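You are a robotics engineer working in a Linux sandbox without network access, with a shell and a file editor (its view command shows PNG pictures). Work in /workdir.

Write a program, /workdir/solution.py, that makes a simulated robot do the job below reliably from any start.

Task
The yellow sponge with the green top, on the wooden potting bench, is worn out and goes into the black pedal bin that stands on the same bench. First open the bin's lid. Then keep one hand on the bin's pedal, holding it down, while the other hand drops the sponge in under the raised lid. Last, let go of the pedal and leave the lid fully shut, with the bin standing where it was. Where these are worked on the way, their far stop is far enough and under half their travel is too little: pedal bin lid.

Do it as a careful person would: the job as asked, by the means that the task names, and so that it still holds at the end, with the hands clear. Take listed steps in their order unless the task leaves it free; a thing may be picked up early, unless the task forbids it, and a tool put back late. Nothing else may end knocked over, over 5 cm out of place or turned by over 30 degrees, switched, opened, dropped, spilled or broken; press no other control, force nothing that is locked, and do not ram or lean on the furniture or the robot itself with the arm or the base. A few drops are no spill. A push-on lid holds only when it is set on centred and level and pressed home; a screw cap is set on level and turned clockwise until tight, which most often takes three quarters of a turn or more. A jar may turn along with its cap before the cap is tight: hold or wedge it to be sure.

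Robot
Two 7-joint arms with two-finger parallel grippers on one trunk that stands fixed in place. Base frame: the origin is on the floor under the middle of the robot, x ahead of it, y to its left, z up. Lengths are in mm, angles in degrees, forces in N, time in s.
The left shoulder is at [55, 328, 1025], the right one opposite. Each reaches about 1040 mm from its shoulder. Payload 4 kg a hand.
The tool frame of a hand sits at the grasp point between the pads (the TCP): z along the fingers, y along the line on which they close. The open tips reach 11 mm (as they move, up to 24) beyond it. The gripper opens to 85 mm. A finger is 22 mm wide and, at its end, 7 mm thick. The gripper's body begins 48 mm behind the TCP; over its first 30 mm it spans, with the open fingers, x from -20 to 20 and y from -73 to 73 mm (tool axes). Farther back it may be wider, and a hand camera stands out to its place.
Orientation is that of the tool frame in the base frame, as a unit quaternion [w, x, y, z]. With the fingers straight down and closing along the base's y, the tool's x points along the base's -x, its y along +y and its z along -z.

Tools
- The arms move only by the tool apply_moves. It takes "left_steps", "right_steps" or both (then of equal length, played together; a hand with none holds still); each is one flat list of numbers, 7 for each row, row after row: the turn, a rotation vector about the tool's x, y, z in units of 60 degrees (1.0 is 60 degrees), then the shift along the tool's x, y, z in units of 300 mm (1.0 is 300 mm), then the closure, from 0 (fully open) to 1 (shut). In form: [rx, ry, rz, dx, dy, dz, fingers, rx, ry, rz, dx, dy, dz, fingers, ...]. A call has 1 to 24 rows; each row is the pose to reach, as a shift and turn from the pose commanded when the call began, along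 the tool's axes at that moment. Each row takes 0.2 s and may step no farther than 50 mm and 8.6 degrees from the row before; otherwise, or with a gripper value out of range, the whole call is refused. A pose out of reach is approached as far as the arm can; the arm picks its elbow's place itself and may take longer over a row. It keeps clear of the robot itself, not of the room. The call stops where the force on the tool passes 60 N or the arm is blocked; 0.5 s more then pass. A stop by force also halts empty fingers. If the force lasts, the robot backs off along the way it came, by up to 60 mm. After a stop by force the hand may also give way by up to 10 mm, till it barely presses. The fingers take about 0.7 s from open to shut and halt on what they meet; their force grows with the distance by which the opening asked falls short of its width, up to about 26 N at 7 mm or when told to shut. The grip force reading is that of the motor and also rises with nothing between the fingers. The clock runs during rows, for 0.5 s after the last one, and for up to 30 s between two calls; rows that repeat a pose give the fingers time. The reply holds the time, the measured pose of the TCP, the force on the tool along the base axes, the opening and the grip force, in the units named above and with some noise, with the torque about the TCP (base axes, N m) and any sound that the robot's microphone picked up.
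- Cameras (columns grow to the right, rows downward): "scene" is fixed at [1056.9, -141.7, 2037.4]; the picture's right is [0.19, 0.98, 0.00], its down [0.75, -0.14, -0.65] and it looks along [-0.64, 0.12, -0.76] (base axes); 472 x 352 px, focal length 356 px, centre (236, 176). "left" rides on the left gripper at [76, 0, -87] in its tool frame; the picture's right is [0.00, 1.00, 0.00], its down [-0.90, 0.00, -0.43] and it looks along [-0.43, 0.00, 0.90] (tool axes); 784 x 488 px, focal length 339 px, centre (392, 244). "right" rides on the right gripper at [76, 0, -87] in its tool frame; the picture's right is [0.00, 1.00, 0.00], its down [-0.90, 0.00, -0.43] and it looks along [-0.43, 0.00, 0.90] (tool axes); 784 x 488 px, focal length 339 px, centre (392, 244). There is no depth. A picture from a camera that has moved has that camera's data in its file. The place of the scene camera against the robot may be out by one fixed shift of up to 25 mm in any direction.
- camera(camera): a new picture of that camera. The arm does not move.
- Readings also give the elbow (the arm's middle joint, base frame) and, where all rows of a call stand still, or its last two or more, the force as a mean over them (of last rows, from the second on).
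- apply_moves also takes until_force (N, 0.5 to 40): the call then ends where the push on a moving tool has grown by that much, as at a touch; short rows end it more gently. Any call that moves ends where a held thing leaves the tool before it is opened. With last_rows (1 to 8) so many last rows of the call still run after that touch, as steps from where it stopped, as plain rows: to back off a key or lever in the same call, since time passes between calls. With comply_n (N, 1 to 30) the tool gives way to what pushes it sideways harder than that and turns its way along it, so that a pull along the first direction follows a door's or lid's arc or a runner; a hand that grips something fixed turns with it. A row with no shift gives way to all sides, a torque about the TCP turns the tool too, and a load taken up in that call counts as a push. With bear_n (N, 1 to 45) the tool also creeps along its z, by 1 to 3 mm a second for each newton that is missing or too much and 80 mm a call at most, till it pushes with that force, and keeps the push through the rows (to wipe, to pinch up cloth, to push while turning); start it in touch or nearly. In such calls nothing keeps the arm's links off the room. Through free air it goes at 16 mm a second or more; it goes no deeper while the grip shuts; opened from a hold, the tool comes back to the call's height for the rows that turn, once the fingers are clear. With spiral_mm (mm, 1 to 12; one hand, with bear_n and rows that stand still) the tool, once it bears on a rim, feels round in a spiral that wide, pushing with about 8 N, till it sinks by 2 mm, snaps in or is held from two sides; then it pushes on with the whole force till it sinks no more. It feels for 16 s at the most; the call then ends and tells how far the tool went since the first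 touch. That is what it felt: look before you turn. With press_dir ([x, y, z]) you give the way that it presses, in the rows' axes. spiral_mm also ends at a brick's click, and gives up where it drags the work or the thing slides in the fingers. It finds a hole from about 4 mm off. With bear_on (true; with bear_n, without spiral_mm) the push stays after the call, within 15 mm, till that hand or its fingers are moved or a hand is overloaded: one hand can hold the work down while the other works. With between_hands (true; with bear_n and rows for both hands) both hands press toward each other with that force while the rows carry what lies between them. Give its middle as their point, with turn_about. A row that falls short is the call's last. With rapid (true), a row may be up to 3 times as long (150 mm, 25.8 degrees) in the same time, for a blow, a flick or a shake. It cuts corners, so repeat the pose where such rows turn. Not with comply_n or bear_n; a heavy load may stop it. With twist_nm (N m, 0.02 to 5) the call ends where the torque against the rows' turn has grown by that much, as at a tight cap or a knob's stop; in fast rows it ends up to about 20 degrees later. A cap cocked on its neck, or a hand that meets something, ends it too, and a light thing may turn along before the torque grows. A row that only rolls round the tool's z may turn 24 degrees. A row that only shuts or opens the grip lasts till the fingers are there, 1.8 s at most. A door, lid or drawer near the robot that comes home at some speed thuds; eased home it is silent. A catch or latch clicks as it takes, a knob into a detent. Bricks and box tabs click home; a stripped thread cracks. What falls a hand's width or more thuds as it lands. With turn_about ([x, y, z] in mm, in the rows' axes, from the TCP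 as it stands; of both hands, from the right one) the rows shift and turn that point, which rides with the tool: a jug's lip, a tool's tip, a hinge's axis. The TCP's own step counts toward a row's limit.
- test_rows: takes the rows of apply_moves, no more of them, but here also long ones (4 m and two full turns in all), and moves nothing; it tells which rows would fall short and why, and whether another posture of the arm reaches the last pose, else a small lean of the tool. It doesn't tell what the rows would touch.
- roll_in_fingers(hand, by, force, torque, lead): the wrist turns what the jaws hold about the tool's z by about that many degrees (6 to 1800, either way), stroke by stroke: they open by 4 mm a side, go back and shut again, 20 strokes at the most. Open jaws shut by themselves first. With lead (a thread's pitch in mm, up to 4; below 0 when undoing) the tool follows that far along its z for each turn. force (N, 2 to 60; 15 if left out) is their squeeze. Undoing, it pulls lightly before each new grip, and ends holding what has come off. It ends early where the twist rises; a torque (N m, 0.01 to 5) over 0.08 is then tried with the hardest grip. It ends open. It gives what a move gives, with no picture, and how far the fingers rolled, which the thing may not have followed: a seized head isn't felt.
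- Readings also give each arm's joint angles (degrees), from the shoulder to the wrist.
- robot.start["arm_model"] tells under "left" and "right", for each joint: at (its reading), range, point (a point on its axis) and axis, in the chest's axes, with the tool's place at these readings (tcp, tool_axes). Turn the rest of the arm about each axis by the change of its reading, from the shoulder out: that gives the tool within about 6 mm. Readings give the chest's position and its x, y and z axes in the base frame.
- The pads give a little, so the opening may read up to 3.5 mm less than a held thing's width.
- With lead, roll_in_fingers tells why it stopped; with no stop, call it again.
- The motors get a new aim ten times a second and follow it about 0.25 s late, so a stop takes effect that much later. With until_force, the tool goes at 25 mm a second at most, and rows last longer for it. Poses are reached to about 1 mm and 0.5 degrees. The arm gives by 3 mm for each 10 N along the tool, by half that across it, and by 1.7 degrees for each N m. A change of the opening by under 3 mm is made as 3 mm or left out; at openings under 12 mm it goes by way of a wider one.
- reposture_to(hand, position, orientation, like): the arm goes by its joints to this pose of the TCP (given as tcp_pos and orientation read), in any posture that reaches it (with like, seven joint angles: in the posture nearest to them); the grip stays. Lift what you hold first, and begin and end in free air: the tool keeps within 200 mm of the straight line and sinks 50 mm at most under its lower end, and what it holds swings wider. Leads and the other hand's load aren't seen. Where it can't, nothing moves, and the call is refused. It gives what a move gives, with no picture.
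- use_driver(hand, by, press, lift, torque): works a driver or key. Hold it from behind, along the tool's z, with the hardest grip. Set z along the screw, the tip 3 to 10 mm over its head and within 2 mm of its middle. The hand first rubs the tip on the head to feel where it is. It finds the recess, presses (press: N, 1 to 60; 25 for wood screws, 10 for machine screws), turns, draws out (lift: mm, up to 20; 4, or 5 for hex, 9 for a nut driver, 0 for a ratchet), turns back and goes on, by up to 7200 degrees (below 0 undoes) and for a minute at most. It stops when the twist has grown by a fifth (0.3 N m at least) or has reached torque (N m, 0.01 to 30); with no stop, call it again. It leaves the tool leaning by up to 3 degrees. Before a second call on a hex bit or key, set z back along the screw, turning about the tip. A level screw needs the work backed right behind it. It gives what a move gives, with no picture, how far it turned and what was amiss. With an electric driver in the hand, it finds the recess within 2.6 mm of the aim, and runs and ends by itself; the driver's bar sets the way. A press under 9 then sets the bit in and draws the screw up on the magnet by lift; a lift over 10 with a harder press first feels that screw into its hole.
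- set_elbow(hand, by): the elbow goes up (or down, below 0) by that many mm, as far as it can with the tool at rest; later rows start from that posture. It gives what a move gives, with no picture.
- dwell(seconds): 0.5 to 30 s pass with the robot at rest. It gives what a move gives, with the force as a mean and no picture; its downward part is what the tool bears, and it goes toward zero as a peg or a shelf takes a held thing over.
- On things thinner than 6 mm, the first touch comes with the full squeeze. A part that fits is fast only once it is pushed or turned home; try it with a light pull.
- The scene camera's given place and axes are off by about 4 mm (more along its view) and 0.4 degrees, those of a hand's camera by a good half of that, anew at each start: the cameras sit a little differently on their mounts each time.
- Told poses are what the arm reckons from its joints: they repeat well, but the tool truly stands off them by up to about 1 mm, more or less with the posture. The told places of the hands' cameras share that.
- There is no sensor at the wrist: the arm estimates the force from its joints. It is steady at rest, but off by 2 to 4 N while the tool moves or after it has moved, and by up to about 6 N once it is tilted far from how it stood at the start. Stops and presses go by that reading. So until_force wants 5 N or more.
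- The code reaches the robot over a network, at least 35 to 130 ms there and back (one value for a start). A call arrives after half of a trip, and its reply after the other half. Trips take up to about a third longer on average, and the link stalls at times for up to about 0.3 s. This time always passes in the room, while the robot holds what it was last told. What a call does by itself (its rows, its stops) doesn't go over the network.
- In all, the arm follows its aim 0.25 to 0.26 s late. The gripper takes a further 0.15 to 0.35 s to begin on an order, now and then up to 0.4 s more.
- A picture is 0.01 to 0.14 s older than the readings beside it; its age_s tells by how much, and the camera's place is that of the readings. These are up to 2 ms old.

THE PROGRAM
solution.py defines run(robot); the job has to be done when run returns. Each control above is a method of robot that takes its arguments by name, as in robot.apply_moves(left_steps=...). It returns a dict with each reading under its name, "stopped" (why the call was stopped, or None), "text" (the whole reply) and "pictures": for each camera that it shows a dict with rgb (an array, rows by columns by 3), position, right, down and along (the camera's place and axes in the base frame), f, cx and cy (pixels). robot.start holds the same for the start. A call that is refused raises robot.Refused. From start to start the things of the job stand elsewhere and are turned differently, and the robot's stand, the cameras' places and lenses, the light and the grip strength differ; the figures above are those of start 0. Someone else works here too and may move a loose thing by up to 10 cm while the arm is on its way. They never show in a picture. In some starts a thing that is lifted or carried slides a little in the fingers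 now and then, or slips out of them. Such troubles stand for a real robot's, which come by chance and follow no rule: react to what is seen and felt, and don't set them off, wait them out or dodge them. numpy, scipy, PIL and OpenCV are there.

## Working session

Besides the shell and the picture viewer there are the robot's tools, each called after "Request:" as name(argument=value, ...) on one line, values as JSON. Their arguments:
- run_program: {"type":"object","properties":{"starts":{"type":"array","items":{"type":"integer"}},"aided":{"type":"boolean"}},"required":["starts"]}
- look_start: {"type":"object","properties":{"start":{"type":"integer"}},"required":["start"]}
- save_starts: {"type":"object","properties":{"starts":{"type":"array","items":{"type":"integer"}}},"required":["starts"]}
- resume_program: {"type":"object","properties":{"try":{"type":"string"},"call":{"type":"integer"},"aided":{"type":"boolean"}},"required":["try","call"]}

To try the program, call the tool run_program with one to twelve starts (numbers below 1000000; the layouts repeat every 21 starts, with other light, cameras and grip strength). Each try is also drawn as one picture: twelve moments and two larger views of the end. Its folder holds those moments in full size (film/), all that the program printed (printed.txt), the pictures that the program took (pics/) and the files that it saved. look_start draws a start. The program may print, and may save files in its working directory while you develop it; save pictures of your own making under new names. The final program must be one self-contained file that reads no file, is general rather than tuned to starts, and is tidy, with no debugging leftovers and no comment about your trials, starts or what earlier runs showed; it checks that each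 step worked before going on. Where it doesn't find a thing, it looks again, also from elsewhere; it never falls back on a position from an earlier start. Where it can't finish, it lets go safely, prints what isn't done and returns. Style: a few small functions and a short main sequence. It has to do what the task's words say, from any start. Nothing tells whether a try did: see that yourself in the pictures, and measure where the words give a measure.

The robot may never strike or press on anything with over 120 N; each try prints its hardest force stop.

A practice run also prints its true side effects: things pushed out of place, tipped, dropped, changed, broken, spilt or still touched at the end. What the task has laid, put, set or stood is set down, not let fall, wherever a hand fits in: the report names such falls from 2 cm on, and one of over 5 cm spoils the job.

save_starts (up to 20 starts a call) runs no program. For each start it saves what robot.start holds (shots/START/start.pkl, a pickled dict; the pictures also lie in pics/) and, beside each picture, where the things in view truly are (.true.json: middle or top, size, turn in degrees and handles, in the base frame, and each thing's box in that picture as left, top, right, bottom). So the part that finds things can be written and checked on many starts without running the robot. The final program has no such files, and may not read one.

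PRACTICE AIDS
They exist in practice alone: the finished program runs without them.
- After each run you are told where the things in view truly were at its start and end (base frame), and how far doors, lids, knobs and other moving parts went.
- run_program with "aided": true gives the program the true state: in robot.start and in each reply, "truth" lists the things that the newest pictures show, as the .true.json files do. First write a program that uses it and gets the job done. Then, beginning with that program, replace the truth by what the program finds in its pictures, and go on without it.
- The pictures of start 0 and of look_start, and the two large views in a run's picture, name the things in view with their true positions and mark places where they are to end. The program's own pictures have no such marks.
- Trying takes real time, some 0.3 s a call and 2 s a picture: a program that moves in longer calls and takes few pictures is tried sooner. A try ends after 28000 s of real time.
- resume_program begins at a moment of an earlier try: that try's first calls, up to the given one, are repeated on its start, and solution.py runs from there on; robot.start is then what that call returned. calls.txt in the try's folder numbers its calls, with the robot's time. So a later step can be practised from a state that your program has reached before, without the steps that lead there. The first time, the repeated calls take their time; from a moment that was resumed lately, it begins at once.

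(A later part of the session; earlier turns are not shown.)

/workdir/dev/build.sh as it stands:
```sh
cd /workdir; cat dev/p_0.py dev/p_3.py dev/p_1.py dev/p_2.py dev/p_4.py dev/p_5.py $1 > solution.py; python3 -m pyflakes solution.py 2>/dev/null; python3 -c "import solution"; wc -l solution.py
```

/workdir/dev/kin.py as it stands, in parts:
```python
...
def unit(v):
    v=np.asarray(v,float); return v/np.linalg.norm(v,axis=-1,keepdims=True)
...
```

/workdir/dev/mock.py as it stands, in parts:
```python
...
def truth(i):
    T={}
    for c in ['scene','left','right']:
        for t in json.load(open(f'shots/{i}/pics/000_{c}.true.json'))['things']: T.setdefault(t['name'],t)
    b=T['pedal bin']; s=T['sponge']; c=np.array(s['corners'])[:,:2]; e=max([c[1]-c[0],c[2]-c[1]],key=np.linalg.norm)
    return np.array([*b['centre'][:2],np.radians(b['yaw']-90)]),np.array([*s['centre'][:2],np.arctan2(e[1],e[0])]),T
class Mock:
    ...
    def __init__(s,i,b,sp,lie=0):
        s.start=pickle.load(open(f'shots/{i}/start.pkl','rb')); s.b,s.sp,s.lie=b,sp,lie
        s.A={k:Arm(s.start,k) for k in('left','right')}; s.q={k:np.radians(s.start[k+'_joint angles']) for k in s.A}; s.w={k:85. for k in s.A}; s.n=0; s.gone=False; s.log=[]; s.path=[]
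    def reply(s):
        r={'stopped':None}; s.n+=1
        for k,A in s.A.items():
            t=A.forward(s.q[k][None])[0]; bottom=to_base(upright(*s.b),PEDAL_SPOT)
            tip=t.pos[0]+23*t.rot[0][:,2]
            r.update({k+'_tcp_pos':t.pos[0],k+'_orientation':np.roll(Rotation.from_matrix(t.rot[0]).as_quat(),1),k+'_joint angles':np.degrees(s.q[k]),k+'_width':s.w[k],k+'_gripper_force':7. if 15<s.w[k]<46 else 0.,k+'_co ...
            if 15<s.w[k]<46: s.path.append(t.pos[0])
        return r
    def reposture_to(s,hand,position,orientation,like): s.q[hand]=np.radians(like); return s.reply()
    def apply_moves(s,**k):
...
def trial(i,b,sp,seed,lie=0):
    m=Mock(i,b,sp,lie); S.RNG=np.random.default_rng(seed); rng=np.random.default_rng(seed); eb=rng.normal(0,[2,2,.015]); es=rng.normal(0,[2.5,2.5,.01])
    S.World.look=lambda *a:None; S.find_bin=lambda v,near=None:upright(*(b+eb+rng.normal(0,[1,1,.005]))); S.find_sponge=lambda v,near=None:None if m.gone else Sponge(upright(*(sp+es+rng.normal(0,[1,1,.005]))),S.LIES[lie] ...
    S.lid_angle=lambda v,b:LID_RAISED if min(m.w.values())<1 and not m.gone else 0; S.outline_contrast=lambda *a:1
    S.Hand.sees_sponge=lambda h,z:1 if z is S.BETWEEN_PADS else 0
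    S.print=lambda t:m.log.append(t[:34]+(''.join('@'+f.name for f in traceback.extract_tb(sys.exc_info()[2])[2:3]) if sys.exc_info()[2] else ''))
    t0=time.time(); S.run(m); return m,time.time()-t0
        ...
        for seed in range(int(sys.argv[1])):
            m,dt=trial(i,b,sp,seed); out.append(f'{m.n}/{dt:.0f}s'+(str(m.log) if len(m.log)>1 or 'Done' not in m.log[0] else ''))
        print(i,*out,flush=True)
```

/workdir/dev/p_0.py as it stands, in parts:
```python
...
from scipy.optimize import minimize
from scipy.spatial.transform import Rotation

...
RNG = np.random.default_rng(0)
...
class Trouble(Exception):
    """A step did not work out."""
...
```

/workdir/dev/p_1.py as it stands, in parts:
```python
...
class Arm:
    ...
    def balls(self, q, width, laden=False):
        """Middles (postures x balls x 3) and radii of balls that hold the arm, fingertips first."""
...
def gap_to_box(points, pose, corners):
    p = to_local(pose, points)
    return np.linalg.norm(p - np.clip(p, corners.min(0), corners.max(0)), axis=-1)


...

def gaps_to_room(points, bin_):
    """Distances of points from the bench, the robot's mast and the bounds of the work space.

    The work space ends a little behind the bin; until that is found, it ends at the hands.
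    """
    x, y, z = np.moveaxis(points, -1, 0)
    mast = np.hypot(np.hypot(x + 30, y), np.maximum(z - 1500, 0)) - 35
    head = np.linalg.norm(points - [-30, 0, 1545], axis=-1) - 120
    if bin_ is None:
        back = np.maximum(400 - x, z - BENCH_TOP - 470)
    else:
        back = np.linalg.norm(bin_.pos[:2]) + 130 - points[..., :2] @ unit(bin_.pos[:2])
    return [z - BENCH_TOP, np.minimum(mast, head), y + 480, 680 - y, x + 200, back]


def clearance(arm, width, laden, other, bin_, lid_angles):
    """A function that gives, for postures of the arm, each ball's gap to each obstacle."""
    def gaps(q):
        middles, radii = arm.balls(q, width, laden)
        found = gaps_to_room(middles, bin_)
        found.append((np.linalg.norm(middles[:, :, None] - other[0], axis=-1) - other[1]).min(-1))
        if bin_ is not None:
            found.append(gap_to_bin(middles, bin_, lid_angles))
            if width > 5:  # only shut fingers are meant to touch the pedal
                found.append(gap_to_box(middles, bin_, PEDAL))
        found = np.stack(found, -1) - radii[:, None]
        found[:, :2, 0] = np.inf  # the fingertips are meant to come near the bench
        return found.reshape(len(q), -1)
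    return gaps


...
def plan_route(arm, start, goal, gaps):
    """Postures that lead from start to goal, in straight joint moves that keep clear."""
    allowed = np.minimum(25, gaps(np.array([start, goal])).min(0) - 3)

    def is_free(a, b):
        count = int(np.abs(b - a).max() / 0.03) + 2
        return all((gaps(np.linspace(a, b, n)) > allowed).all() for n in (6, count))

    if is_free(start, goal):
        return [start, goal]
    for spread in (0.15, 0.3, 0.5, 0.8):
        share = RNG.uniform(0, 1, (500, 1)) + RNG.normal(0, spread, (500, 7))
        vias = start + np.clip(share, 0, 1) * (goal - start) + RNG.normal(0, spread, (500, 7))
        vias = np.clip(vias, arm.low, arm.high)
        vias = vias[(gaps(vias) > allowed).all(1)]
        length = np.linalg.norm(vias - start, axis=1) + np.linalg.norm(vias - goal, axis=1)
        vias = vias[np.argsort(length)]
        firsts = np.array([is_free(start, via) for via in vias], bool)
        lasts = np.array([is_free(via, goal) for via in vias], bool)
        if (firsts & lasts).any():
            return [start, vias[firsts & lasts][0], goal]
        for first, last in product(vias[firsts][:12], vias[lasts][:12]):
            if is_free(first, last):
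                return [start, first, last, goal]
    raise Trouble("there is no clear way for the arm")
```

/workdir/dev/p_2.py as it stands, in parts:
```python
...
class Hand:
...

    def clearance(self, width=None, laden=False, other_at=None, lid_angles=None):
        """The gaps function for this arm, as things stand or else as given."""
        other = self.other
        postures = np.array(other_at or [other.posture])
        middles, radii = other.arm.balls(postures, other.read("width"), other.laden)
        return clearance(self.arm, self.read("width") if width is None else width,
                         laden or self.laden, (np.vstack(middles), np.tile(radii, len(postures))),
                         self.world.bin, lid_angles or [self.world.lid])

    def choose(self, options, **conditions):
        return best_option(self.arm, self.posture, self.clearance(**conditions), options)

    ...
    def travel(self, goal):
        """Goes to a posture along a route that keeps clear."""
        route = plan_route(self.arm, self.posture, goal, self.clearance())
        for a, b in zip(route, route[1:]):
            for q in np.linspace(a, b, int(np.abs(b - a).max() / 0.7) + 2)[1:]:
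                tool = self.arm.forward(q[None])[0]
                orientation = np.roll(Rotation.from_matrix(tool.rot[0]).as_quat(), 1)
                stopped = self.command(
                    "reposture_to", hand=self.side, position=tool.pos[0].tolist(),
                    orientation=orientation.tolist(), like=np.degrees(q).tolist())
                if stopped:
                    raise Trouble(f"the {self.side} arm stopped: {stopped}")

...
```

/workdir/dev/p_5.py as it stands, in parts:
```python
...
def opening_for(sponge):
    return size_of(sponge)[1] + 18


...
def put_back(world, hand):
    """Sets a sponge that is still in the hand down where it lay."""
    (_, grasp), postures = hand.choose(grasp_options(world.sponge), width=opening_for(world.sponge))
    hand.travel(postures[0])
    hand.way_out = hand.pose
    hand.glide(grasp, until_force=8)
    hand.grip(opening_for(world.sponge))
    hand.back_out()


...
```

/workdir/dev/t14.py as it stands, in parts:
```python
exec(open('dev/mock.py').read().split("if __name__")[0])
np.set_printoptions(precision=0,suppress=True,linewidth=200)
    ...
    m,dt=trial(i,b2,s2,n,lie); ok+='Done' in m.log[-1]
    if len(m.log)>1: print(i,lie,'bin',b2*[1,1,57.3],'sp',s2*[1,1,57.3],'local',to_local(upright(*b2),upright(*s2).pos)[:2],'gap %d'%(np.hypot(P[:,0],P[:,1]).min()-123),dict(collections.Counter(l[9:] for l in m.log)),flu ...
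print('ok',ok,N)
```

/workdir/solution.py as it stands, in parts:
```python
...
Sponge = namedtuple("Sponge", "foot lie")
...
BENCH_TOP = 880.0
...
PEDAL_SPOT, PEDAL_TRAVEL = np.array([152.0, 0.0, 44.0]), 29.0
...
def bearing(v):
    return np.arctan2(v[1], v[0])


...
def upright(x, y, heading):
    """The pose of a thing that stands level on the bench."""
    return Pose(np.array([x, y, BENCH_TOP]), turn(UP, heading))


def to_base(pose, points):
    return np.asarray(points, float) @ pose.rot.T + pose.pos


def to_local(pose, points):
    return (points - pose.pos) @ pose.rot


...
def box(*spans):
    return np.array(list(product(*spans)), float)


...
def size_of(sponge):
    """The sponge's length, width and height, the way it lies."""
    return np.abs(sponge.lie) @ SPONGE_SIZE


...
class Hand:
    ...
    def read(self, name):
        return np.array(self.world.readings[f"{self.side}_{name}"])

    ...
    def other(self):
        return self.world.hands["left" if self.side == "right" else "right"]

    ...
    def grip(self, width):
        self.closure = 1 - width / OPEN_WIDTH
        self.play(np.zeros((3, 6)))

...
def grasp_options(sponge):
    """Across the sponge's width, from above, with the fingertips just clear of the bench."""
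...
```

```bash
cd /workdir; python3 - <<'E'
s=open('dev/p_1.py').read()
a=s.index('def gaps_to_room'); b=s.index('def clearance')
s=s[:a]+'''def gaps_to_room(points, bin_):
    """Distances of points from the bench, the robot's mast and the bounds of the work space.

    The work space ends a little beyond the bin; until that is found, it ends at the hands.
    """
    x, y, z = np.moveaxis(points, -1, 0)
    mast = np.hypot(np.hypot(x + 30, y), np.maximum(z - 1500, 0)) - 35
    head = np.linalg.norm(points - [-30, 0, 1545], axis=-1) - 120
    right, back = -480, np.maximum(400 - x, z - BENCH_TOP - 470)
    if bin_ is not None:
        right = min(right, to_base(bin_, PEDAL_SPOT)[1] - 270)
        back = np.linalg.norm(bin_.pos[:2]) + 130 - points[..., :2] @ unit(bin_.pos[:2])
    return [z - BENCH_TOP, np.minimum(mast, head), y - right, 680 - y, x + 200, back]


'''+s[b:]
open('dev/p_1.py','w').write(s)
s=open('dev/mock.py').read()
s=s.replace("s.path=[]","s.path=[]; s.last=dict(s.q); s.balls=[]").replace("            if 15<s.w[k]<46: s.path.append(t.pos[0])\n","""            if 15<s.w[k]<46: s.path.append(t.pos[0])
            if np.abs(s.last[k]-s.q[k]).max()>1e-3: s.balls.append((k,s.w[k],*A.balls(np.linspace(s.last[k],s.q[k],8),s.w[k]))); s.last[k]=s.q[k]
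""")
s=s.replace("if __name__","""def clutter(m,T):
    sc=T['kitchen scale']; F=upright(*sc['centre'][:2],np.radians(sc['yaw']+90)); out={}
    def cyl(P,c,r,h): return np.hypot(np.maximum(np.hypot(P[...,0]-c[0],P[...,1]-c[1])-r,0),np.maximum(P[...,2]-h,0))
    for k,w,M,r in m.balls:
        P=to_local(F,M)
        for n,g in (('mug',cyl(P,(80,-220),44,80)),('jug',cyl(P,(225,-240),60,150)),('scale',gap_to_box(M,F,box((-110,110),(-80,80),(0,19)))),('fan',np.linalg.norm(P-[185,-690,265],axis=-1)-140)):
            out[k[0]+n]=min(out.get(k[0]+n,999),int((g-r).min()))
    return {k:v for k,v in out.items() if v<40}
if __name__""")
s=s.replace("out.append(f'{m.n}/{dt:.0f}s'+","out.append(f'{m.n}{clutter(m,T) if \"kitchen scale\" in T else 0}'+")
open('dev/mock.py','w').write(s)
s=open('dev/t14.py').read()
s=s.replace("    if len(m.log)>1:","""    if sys.argv[2]=='moved' and 'kitchen scale' in T:
        sc=T['kitchen scale']; F=upright(*sc['centre'][:2],np.radians(sc['yaw']+90)); Q=to_local(F,to_base(upright(*b2),P)); gm=np.hypot(Q[:,0]-80,Q[:,1]+220).min()-44; gs=np.linalg.norm(Q-np.clip(Q,[-110,-80,0],[110,80,0]),axis=1).min(); c=clutter(m,T)
        if min(gm,gs)>10 and min(c.values(),default=9)<8: print('clutter',i,lie,'sponge gaps %d %d'%(gm,gs),c,flush=True)
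    if len(m.log)>1:""")
open('dev/t14.py','w').write(s)
E
sh dev/build.sh; export OMP_NUM_THREADS=1 OPENBLAS_NUM_THREADS=1; (python3 dev/mock.py 2 $(seq 0 20) > /tmp/a.txt 2>&1 &  python3 dev/t14.py 3 moved 70 > /tmp/b.txt 2>&1; wait); cat /tmp/a.txt /tmp/b.txt
```

```text
788 solution.py
0 400 470
1 41{} 43{}
2 42{} 41{}
3 41{'lmug': 16} 41{'lmug': 19}
4 41{} 43{}
5 42{} 41{}
6 44{} 47{}
7 38{} 39{}
8 42{'lmug': 30} 43{'lmug': 31}
9 42{} 43{}
10 44{} 45{}
11 41{} 45{}
12 41{} 40{}
13 36{} 39{}
14 43{} 44{}
15 43{} 40{}
16 42{} 39{}
17 41{'rmug': 31} 44{'rmug': 28}
18 40{} 41{}
19 420 430
20 44{} 43{}
clutter 14 2 sponge gaps 37 118 {'lmug': 7}
clutter 2 0 sponge gaps 32 148 {'lmug': 0}
clutter 20 0 sponge gaps 20 142 {'lmug': 5}
clutter 20 0 sponge gaps 40 57 {'lmug': -2}
17 3 bin [ 573. -327.   77.] sp [ 482. -121.  -29.] local [181. 135.] gap 48 {'there is no clear way for@press_pedal': 1, ' sponge is in the bin and': 1}
17 0 bin [ 573. -327.   77.] sp [507.  -2. -27.] local [301. 138.] gap 157 {'there is no clear way for@press_pedal': 1, 'there is no room for the @put_back': 3, ' the hands are not clear ': 1}
ok 69 70
```

```bash
cd /workdir; python3 - <<'E'
s=open('dev/p_2.py').read()
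s=s.replace("def clearance(self, width=None, laden=False, other_at=None, lid_angles=None):","def clearance(self, width=None, laden=None, other_at=None, lid_angles=None):")
s=s.replace('''                         laden or self.laden, (np.vstack(middles), np.tile(radii, len(postures))),
''','''                         self.laden if laden is None else laden,
                         (np.vstack(middles), np.tile(radii, len(postures))),
''')
open('dev/p_2.py','w').write(s)
s=open('dev/p_5.py').read()
s=s.replace("    (_, grasp), postures = hand.choose(grasp_options(world.sponge), width=opening_for(world.sponge))","    (_, grasp), postures = hand.choose(grasp_options(world.sponge), laden=False,\n                                       width=opening_for(world.sponge))")
open('dev/p_5.py','w').write(s)
E
sh dev/build.sh
cat > dev/t15.py <<'E'
exec(open('dev/mock.py').read().split("if __name__")[0])
np.set_printoptions(precision=0,suppress=True,linewidth=200)
orig=S.plan_route; stats=collections.Counter()
def pr(arm,a,b,g):
    t0=time.time()
    try: r=orig(arm,a,b,g); stats[len(r)]+=1; stats['tmax']=max(stats['tmax'],round(time.time()-t0,1)); return r
    except Trouble:
        stats['fail']+=1; print('FAIL',arm.points[1][1]>0,np.degrees(a),np.degrees(b),g(np.array([a,b])).min(1),[f.name for f in traceback.extract_stack()][-3],flush=True); raise
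S.plan_route=pr
for i in map(int,sys.argv[2:]):
    b,sp,T=truth(i); stats.clear()
    for seed in range(int(sys.argv[1])):
        m,dt=trial(i,b,sp,seed+100)
        if len(m.log)>1: print(m.log)
    print(i,dict(stats),flush=True)
E
export OMP_NUM_THREADS=1 OPENBLAS_NUM_THREADS=1; (python3 dev/t15.py 25 17 3  > /tmp/a.txt 2>&1 &  python3 dev/t15.py 15 0 8 13  > /tmp/b.txt 2>&1; wait); cat /tmp/a.txt /tmp/b.txt
```

```text
790 solution.py
FAIL False [ -0. -19.   1.  66.  -1.  88.   1.] [-126.  -64. -118.   33.   -8.  107.  -73.] [57. 63.] aim_at_pedal
['Trouble: there is no clear way for@press_pedal', 'Done: the sponge is in the bin and']
FAIL False [ -0. -19.   1.  66.  -1.  88.   1.] [ 54.  58.  63.  39. -14. 104.  65.] [57. 38.] aim_at_pedal
['Trouble: there is no clear way for@press_pedal', 'Done: the sponge is in the bin and']
FAIL False [ -0. -19.   1.  66.  -1.  88.   1.] [ 52.  62.  44.  29.   5. 110.  55.] [57. 65.] aim_at_pedal
['Trouble: there is no clear way for@press_pedal', 'Done: the sponge is in the bin and']
17 {3: 90, 'tmax': 1.0, 2: 214, 4: 14, 'fail': 3}
3 {3: 98, 'tmax': 0.6, 2: 200, 4: 2}
0 {3: 52, 'tmax': 1.3, 2: 117, 4: 11}
8 {3: 49, 'tmax': 1.4, 2: 120, 4: 11}
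13 {3: 60, 'tmax': 0.8, 2: 120}
```

```bash
cd /workdir; python3 - <<'E'
s=open('dev/p_1.py').read()
a=s.index('    if is_free(start, goal):\n        return [start')
s=s[:a]+'''    def length(route):
        return np.linalg.norm(np.diff(route, axis=0), axis=1).sum()

    if is_free(start, goal):
        return [start, goal]
    firsts, lasts = [], []
    for spread in (0.15, 0.3, 0.45, 0.6, 0.8, 0.4, 0.6, 1.0):
        share = RNG.uniform(0, 1, (500, 1)) + RNG.normal(0, spread, (500, 7))
        vias = start + np.clip(share, 0, 1) * (goal - start) + RNG.normal(0, spread, (500, 7))
        vias = np.clip(vias, arm.low, arm.high)
        vias = vias[(gaps(vias) > allowed).all(1)]
        firsts += [via for via in vias if is_free(start, via)]
        lasts += [via for via in vias if is_free(via, goal)]
        pairs = np.argsort(cdist(np.reshape(firsts, (-1, 7)), np.reshape(lasts, (-1, 7))), axis=None)
        routes = [[start, firsts[n // len(lasts)], lasts[n % len(lasts)], goal] for n in pairs[:200]]
        for route in sorted(routes, key=length):
            if is_free(*route[1:3]):
                return route
    raise Trouble("there is no clear way for the arm")
'''
open('dev/p_1.py','w').write(s)
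s=open('dev/p_0.py').read()
s=s.replace("from scipy.spatial.transform","from scipy.spatial.distance import cdist\nfrom scipy.spatial.transform")
open('dev/p_0.py','w').write(s)
s=open('dev/p_2.py').read()
s=s.replace("int(np.abs(b - a).max() / 0.7) + 2)[1:]:","int(np.ceil(np.abs(b - a).max() / 0.7)) + 1)[1:]:")
open('dev/p_2.py','w').write(s)
E
sh dev/build.sh;export OMP_NUM_THREADS=1 OPENBLAS_NUM_THREADS=1; (python3 dev/t15.py 40 17  > /tmp/a.txt 2>&1 &  python3 dev/mock.py 2 0 3 4 6 8 13 14 15 17 18 > /tmp/b.txt 2>&1; wait); cat /tmp/a.txt /tmp/b.txt
```

```text
793 solution.py
FAIL False [ -0. -19.   1.  66.  -1.  88.   1.] [ 57.  59.  71.  41. -20. 104.  68.] [57. 35.] aim_at_pedal
['Trouble: there is no clear way for@press_pedal', 'Done: the sponge is in the bin and']
17 {4: 166, 'tmax': 1.7, 2: 320, 'fail': 1}
0 380 430
3 40{'lmug': 16} 41{'lmug': 19}
4 38{} 38{}
6 40{} 43{}
8 42{'lmug': 30} 43{'lmug': 31}
13 34{} 37{}
14 43{} 44{}
15 43{} 40{}
17 41{'rmug': 31} 41{'rmug': 28}
18 36{} 37{}
```

```bash
cd /workdir; cat > dev/p_inject.py <<'E'

_n = {"survey": 0, "drop": 0}
_survey, _drop_in, _aim, _find = survey, drop_in, aim_at_pedal, find_sponge
def survey(world):
    _survey(world); _n["survey"] += 1
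    print("survey", world.readings["time"], world.sponge.foot.pos.round(), size_of(world.sponge))
    if _n["survey"] == 1:
        f = world.sponge.foot
        world.sponge = Sponge(upright(f.pos[0] - 30, f.pos[1] + 85, bearing(f.rot[:, 0]) + 0.4), world.sponge.lie)
def drop_in(world, hand):
    _n["drop"] += 1
    if _n["drop"] == 1:
        raise Trouble("TEST lid")
    _drop_in(world, hand)
def aim_at_pedal(world, hand):
    r = _aim(world, hand)
    if _n["survey"] == 2:
        hand.other.grip(70)
        print("TEST slip", [t["centre"] for t in world.readings.get("truth", []) if t["name"] == "sponge"])
    return r
E
sh dev/build.sh dev/p_inject.py
```

```text
813 solution.py
```

Request:
run_program(starts=[63,64,66,80], aided=true)

```text
start 63: the program ran to its end; ended at 248 s after 121 calls; force stops 0; side effects: none; picture: runs/014_start63/film.png
truly, at the start (base frame, mm): pedal bin lid middle [671.0, -32.0, 1243.0], turned to -0.0 degrees (shut 0.0, open 94.0); pedal middle [673.0, -181.0, 919.0], turned to -0.0 degrees (shut 0.0, open 6.0); sponge middle [592.0, 158.0, 896.0]; pedal bin middle [671.0, -31.0, 1052.0], turned 1.0 degrees; torn cardboard piece middle [632.0, 369.0, 886.0], turned 0.0 degrees; kitchen scale tare button middle [644.0, 435.0, 899.0], slid to -0.0 (shut 0.0, open 2.0); curved rim offcut middle [641.0, -206.0, 882.0], turned 0.0 degrees
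truly, at the end (base frame, mm): pedal bin lid middle [671.0, -32.0, 1243.0], turned to -0.0 degrees (shut 0.0, open 94.0); pedal middle [673.0, -181.0, 919.0], turned to -0.0 degrees (shut 0.0, open 6.0); pedal bin middle [671.0, -31.0, 1052.0], turned 1.0 degrees
truly, parts that move: pedal bin lid turns from 0 (shut) to 94 (open) degrees: -0 at the start, -0 to 68.2 on the way, -0 at the end; pedal turns from 0 (shut) to 6 (open) degrees: -0 at the start, -0 to 6.5 on the way, -0 at the end; kitchen scale tare button slides from 0 (shut) to 2 (open) mm: -0 at the start, -0 to -0 on the way, -0 at the end; desk fan vanes turns from 0 (shut) to 180 (open) degrees: 0 at the start, 0 to 0 on the way, 0 at the end; desk fan speed dial turns from 0 (shut) to 120 (open) degrees: 0 at the start, 0 to 0 on the way, 0 at the end
survey 22.8 [592. 157. 880.] [90. 60. 32.]
Trouble: TEST lid.
survey 98.2 [593. 156. 880.] [90. 60. 32.]
TEST slip [[652.0, 177.0, 896.0]]
Trouble: the sponge has slipped out of the fingers.
survey 155.7 [651. 176. 880.] [90. 60. 32.]
Done: the sponge is in the bin and the lid is shut.

start 64: the program ran to its end; ended at 277 s after 134 calls; force stops 0; side effects: none; picture: runs/014_start64/film.png
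truly, at the start (base frame, mm): pedal bin lid middle [679.0, -120.0, 1243.0], turned to -0.0 degrees (shut 0.0, open 94.0); pedal middle [530.0, -120.0, 919.0], turned to -0.0 degrees (shut 0.0, open 6.0); sponge middle [561.0, 76.0, 896.0]; pedal bin middle [680.0, -120.0, 1052.0], turned -90.0 degrees; kitchen scale tare button middle [544.0, 285.0, 899.0], slid to -0.0 (shut 0.0, open 2.0); curved rim offcut middle [541.0, -356.0, 882.0], turned 0.0 degrees; torn cardboard piece middle [532.0, 219.0, 886.0], turned 0.0 degrees; kitchen scale middle [630.0, 340.0, 889.0], turned -90.0 degrees; soil scoop middle [620.0, 580.0, 901.0], turned -10.0 degrees; enamel mug middle [710.0, 120.0, 920.0], turned 30.0 degrees
truly, at the end (base frame, mm): pedal bin lid middle [679.0, -120.0, 1243.0], turned to -0.0 degrees (shut 0.0, open 94.0); pedal middle [530.0, -120.0, 919.0], turned to -0.0 degrees (shut 0.0, open 6.0); pedal bin middle [680.0, -120.0, 1052.0], turned -90.0 degrees
truly, parts that move: pedal bin lid turns from 0 (shut) to 94 (open) degrees: -0 at the start, -0 to 68.2 on the way, -0 at the end; pedal turns from 0 (shut) to 6 (open) degrees: -0 at the start, -0 to 6.5 on the way, -0 at the end; kitchen scale tare button slides from 0 (shut) to 2 (open) mm: -0 at the start, -0 to -0 on the way, -0 at the end; small spray bottle trigger turns from 0 (shut) to 20 (open) degrees: -0 at the start, -0 to -0 on the way, -0 at the end; desk fan vanes turns from 0 (shut) to 180 (open) degrees: 0 at the start, 0 to 0 on the way, 0 at the end; desk fan speed dial turns from 0 (shut) to 120 (open) degrees: 0 at the start, 0 to 0 on the way, 0 at the end; right potting bench drawer slides from 0 (shut) to 385 (open) mm: -0 at the start, -0 to -0 on the way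, -0 at the end
survey 21.9 [554.  70. 880.] [90. 60. 32.]
Trouble: TEST lid.
survey 113.5 [555.  71. 880.] [90. 60. 32.]
TEST slip [[497.0, 115.0, 896.0]]
Trouble: the sponge has slipped out of the fingers.
survey 190.7 [493. 110. 880.] [90. 60. 32.]
Done: the sponge is in the bin and the lid is shut.

start 66: the program ran to its end; ended at 254 s after 129 calls; force stops 0; side effects: none; picture: runs/014_start66/film.png
truly, at the start (base frame, mm): pedal bin lid middle [608.0, -221.0, 1243.0], turned to -0.0 degrees (shut 0.0, open 94.0); pedal middle [614.0, -72.0, 919.0], turned to -0.0 degrees (shut 0.0, open 6.0); sponge middle [560.0, -7.0, 896.0]; pedal bin middle [608.0, -222.0, 1052.0], turned 178.0 degrees; curved rim offcut middle [541.0, -456.0, 882.0], turned 0.0 degrees; kitchen scale middle [630.0, 240.0, 889.0], turned -90.0 degrees; torn cardboard piece middle [532.0, 119.0, 886.0], turned 0.0 degrees; soil scoop middle [620.0, 480.0, 901.0], turned -10.0 degrees
truly, at the end (base frame, mm): pedal bin lid middle [608.0, -221.0, 1243.0], turned to -0.0 degrees (shut 0.0, open 94.0); pedal middle [614.0, -72.0, 919.0], turned to -0.0 degrees (shut 0.0, open 6.0); pedal bin middle [608.0, -222.0, 1052.0], turned 178.0 degrees
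truly, parts that move: pedal bin lid turns from 0 (shut) to 94 (open) degrees: -0 at the start, -0 to 68.2 on the way, -0 at the end; pedal turns from 0 (shut) to 6 (open) degrees: -0 at the start, -0 to 6.5 on the way, -0 at the end; kitchen scale tare button slides from 0 (shut) to 2 (open) mm: -0 at the start, -0 to -0 on the way, -0 at the end; small spray bottle trigger turns from 0 (shut) to 20 (open) degrees: -0 at the start, -0 to -0 on the way, -0 at the end; desk fan speed dial turns from 0 (shut) to 120 (open) degrees: 0 at the start, 0 to 0 on the way, 0 at the end; desk fan vanes turns from 0 (shut) to 180 (open) degrees: 0 at the start, 0 to 0 on the way, 0 at the end
survey 22.7 [558. -14. 880.] [90. 60. 32.]
Trouble: TEST lid.
survey 110.8 [571. -13. 880.] [90. 60. 32.]
TEST slip [[743.0, 128.0, 907.0]]
Trouble: the sponge has slipped out of the fingers.
survey 176.8 [746. 113. 880.] [90. 60. 32.]
Done: the sponge is in the bin and the lid is shut.

start 80: the program ran to its end; ended at 220 s after 103 calls; force stops 0; side effects: none; picture: runs/014_start80/film.png
truly, at the start (base frame, mm): pedal bin lid middle [573.0, -326.0, 1243.0], turned to -0.0 degrees (shut 0.0, open 94.0); pedal middle [607.0, -181.0, 919.0], turned to -0.0 degrees (shut 0.0, open 6.0); sponge middle [512.0, -54.0, 896.0]; pedal bin middle [573.0, -327.0, 1052.0], turned 167.0 degrees; curved rim offcut middle [541.0, -506.0, 882.0], turned 0.0 degrees; soil scoop middle [620.0, 430.0, 901.0], turned -10.0 degrees; kitchen scale middle [630.0, 190.0, 889.0], turned -90.0 degrees; torn cardboard piece middle [532.0, 69.0, 886.0], turned 0.0 degrees
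truly, at the end (base frame, mm): pedal bin lid middle [573.0, -326.0, 1243.0], turned to -0.0 degrees (shut 0.0, open 94.0); pedal middle [607.0, -181.0, 919.0], turned to -0.0 degrees (shut 0.0, open 6.0); sponge middle [662.0, -123.0, 916.0]; pedal bin middle [573.0, -327.0, 1052.0], turned 167.0 degrees; enamel mug middle [710.0, -30.0, 920.0], turned 30.0 degrees; measuring jug middle [870.0, -30.0, 952.0], turned -60.0 degrees; torn cardboard piece middle [532.0, 69.0, 886.0], turned 0.0 degrees; kitchen scale tare button middle [544.0, 135.0, 899.0], slid to -0.0 (shut 0.0, open 2.0); kitchen scale middle [630.0, 190.0, 889.0], turned -90.0 degrees; small spray bottle middle [940.0, 150.0, 992.0], turned -80.0 degrees; small spray bottle trigger middle [935.0, 180.0, 1060.0], turned to -0.0 degrees (shut 0.0, open 20.0)
truly, parts that move: pedal bin lid turns from 0 (shut) to 94 (open) degrees: -0 at the start, -0 to 68.2 on the way, -0 at the end; pedal turns from 0 (shut) to 6 (open) degrees: -0 at the start, -0 to 6.5 on the way, -0 at the end; kitchen scale tare button slides from 0 (shut) to 2 (open) mm: -0 at the start, -0 to -0 on the way, -0 at the end; small spray bottle trigger turns from 0 (shut) to 20 (open) degrees: -0 at the start, -0 to -0 on the way, -0 at the end; desk fan speed dial turns from 0 (shut) to 120 (open) degrees: 0 at the start, 0 to 0 on the way, 0 at the end
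survey 22.9 [510. -53. 880.] [90. 60. 32.]
Trouble: TEST lid.
survey 114.4 [515. -51. 880.] [90. 60. 32.]
TEST slip [[651.0, -136.0, 921.0]]
Trouble: the sponge has slipped out of the fingers.
survey 185.6 [ 669. -141.  880.] [90. 60. 32.]
Trouble: there is no room for the arm.
survey 206.7 [ 670. -140.  880.] [90. 60. 32.]
Trouble: there is no room for the arm.
Not done: the sponge is not known to be in the bin.
```

```bash
cd /workdir; for s in 63 64 66 80; do ls runs/014_start$s/pics/*.png | xargs -n1 basename | tr '\n' ' ' | sed 's/.png//g'; echo; done
```

```text
000_left 000_right 000_scene 014_right 015_left 020_left 024_left 027_left 036_right 061_right 062_left 066_left 069_left 077_right 096_right 097_left 104_left 106_left 117_right 129_left 130_scene 133_left 147_right 148_left 151_right 152_left 
000_left 000_right 000_scene 013_right 014_left 021_left 024_left 027_left 039_right 066_right 067_left 072_left 076_left 079_left 091_right 112_right 113_left 117_left 121_left 123_left 134_right 142_left 143_scene 146_left 160_right 161_left 164_right 165_left 
000_left 000_right 000_scene 014_right 015_left 021_left 025_left 028_left 040_right 067_right 068_left 073_left 076_left 079_left 090_right 108_right 109_left 113_left 117_left 119_left 129_right 136_left 137_scene 140_left 154_right 155_left 158_right 159_left 
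000_left 000_right 000_scene 014_right 015_left 020_left 024_left 027_left 039_right 067_right 068_left 073_left 076_left 088_right 106_right 107_left 113_left 121_right 122_left 128_left 
```

```bash
cd /workdir; python3 dev/viz.py 3 0.65 runs/014_start66/pics/{109,117,119}_left.png runs/014_start80/pics/{107,113,128}_left.png
```

```text
(no output)
```

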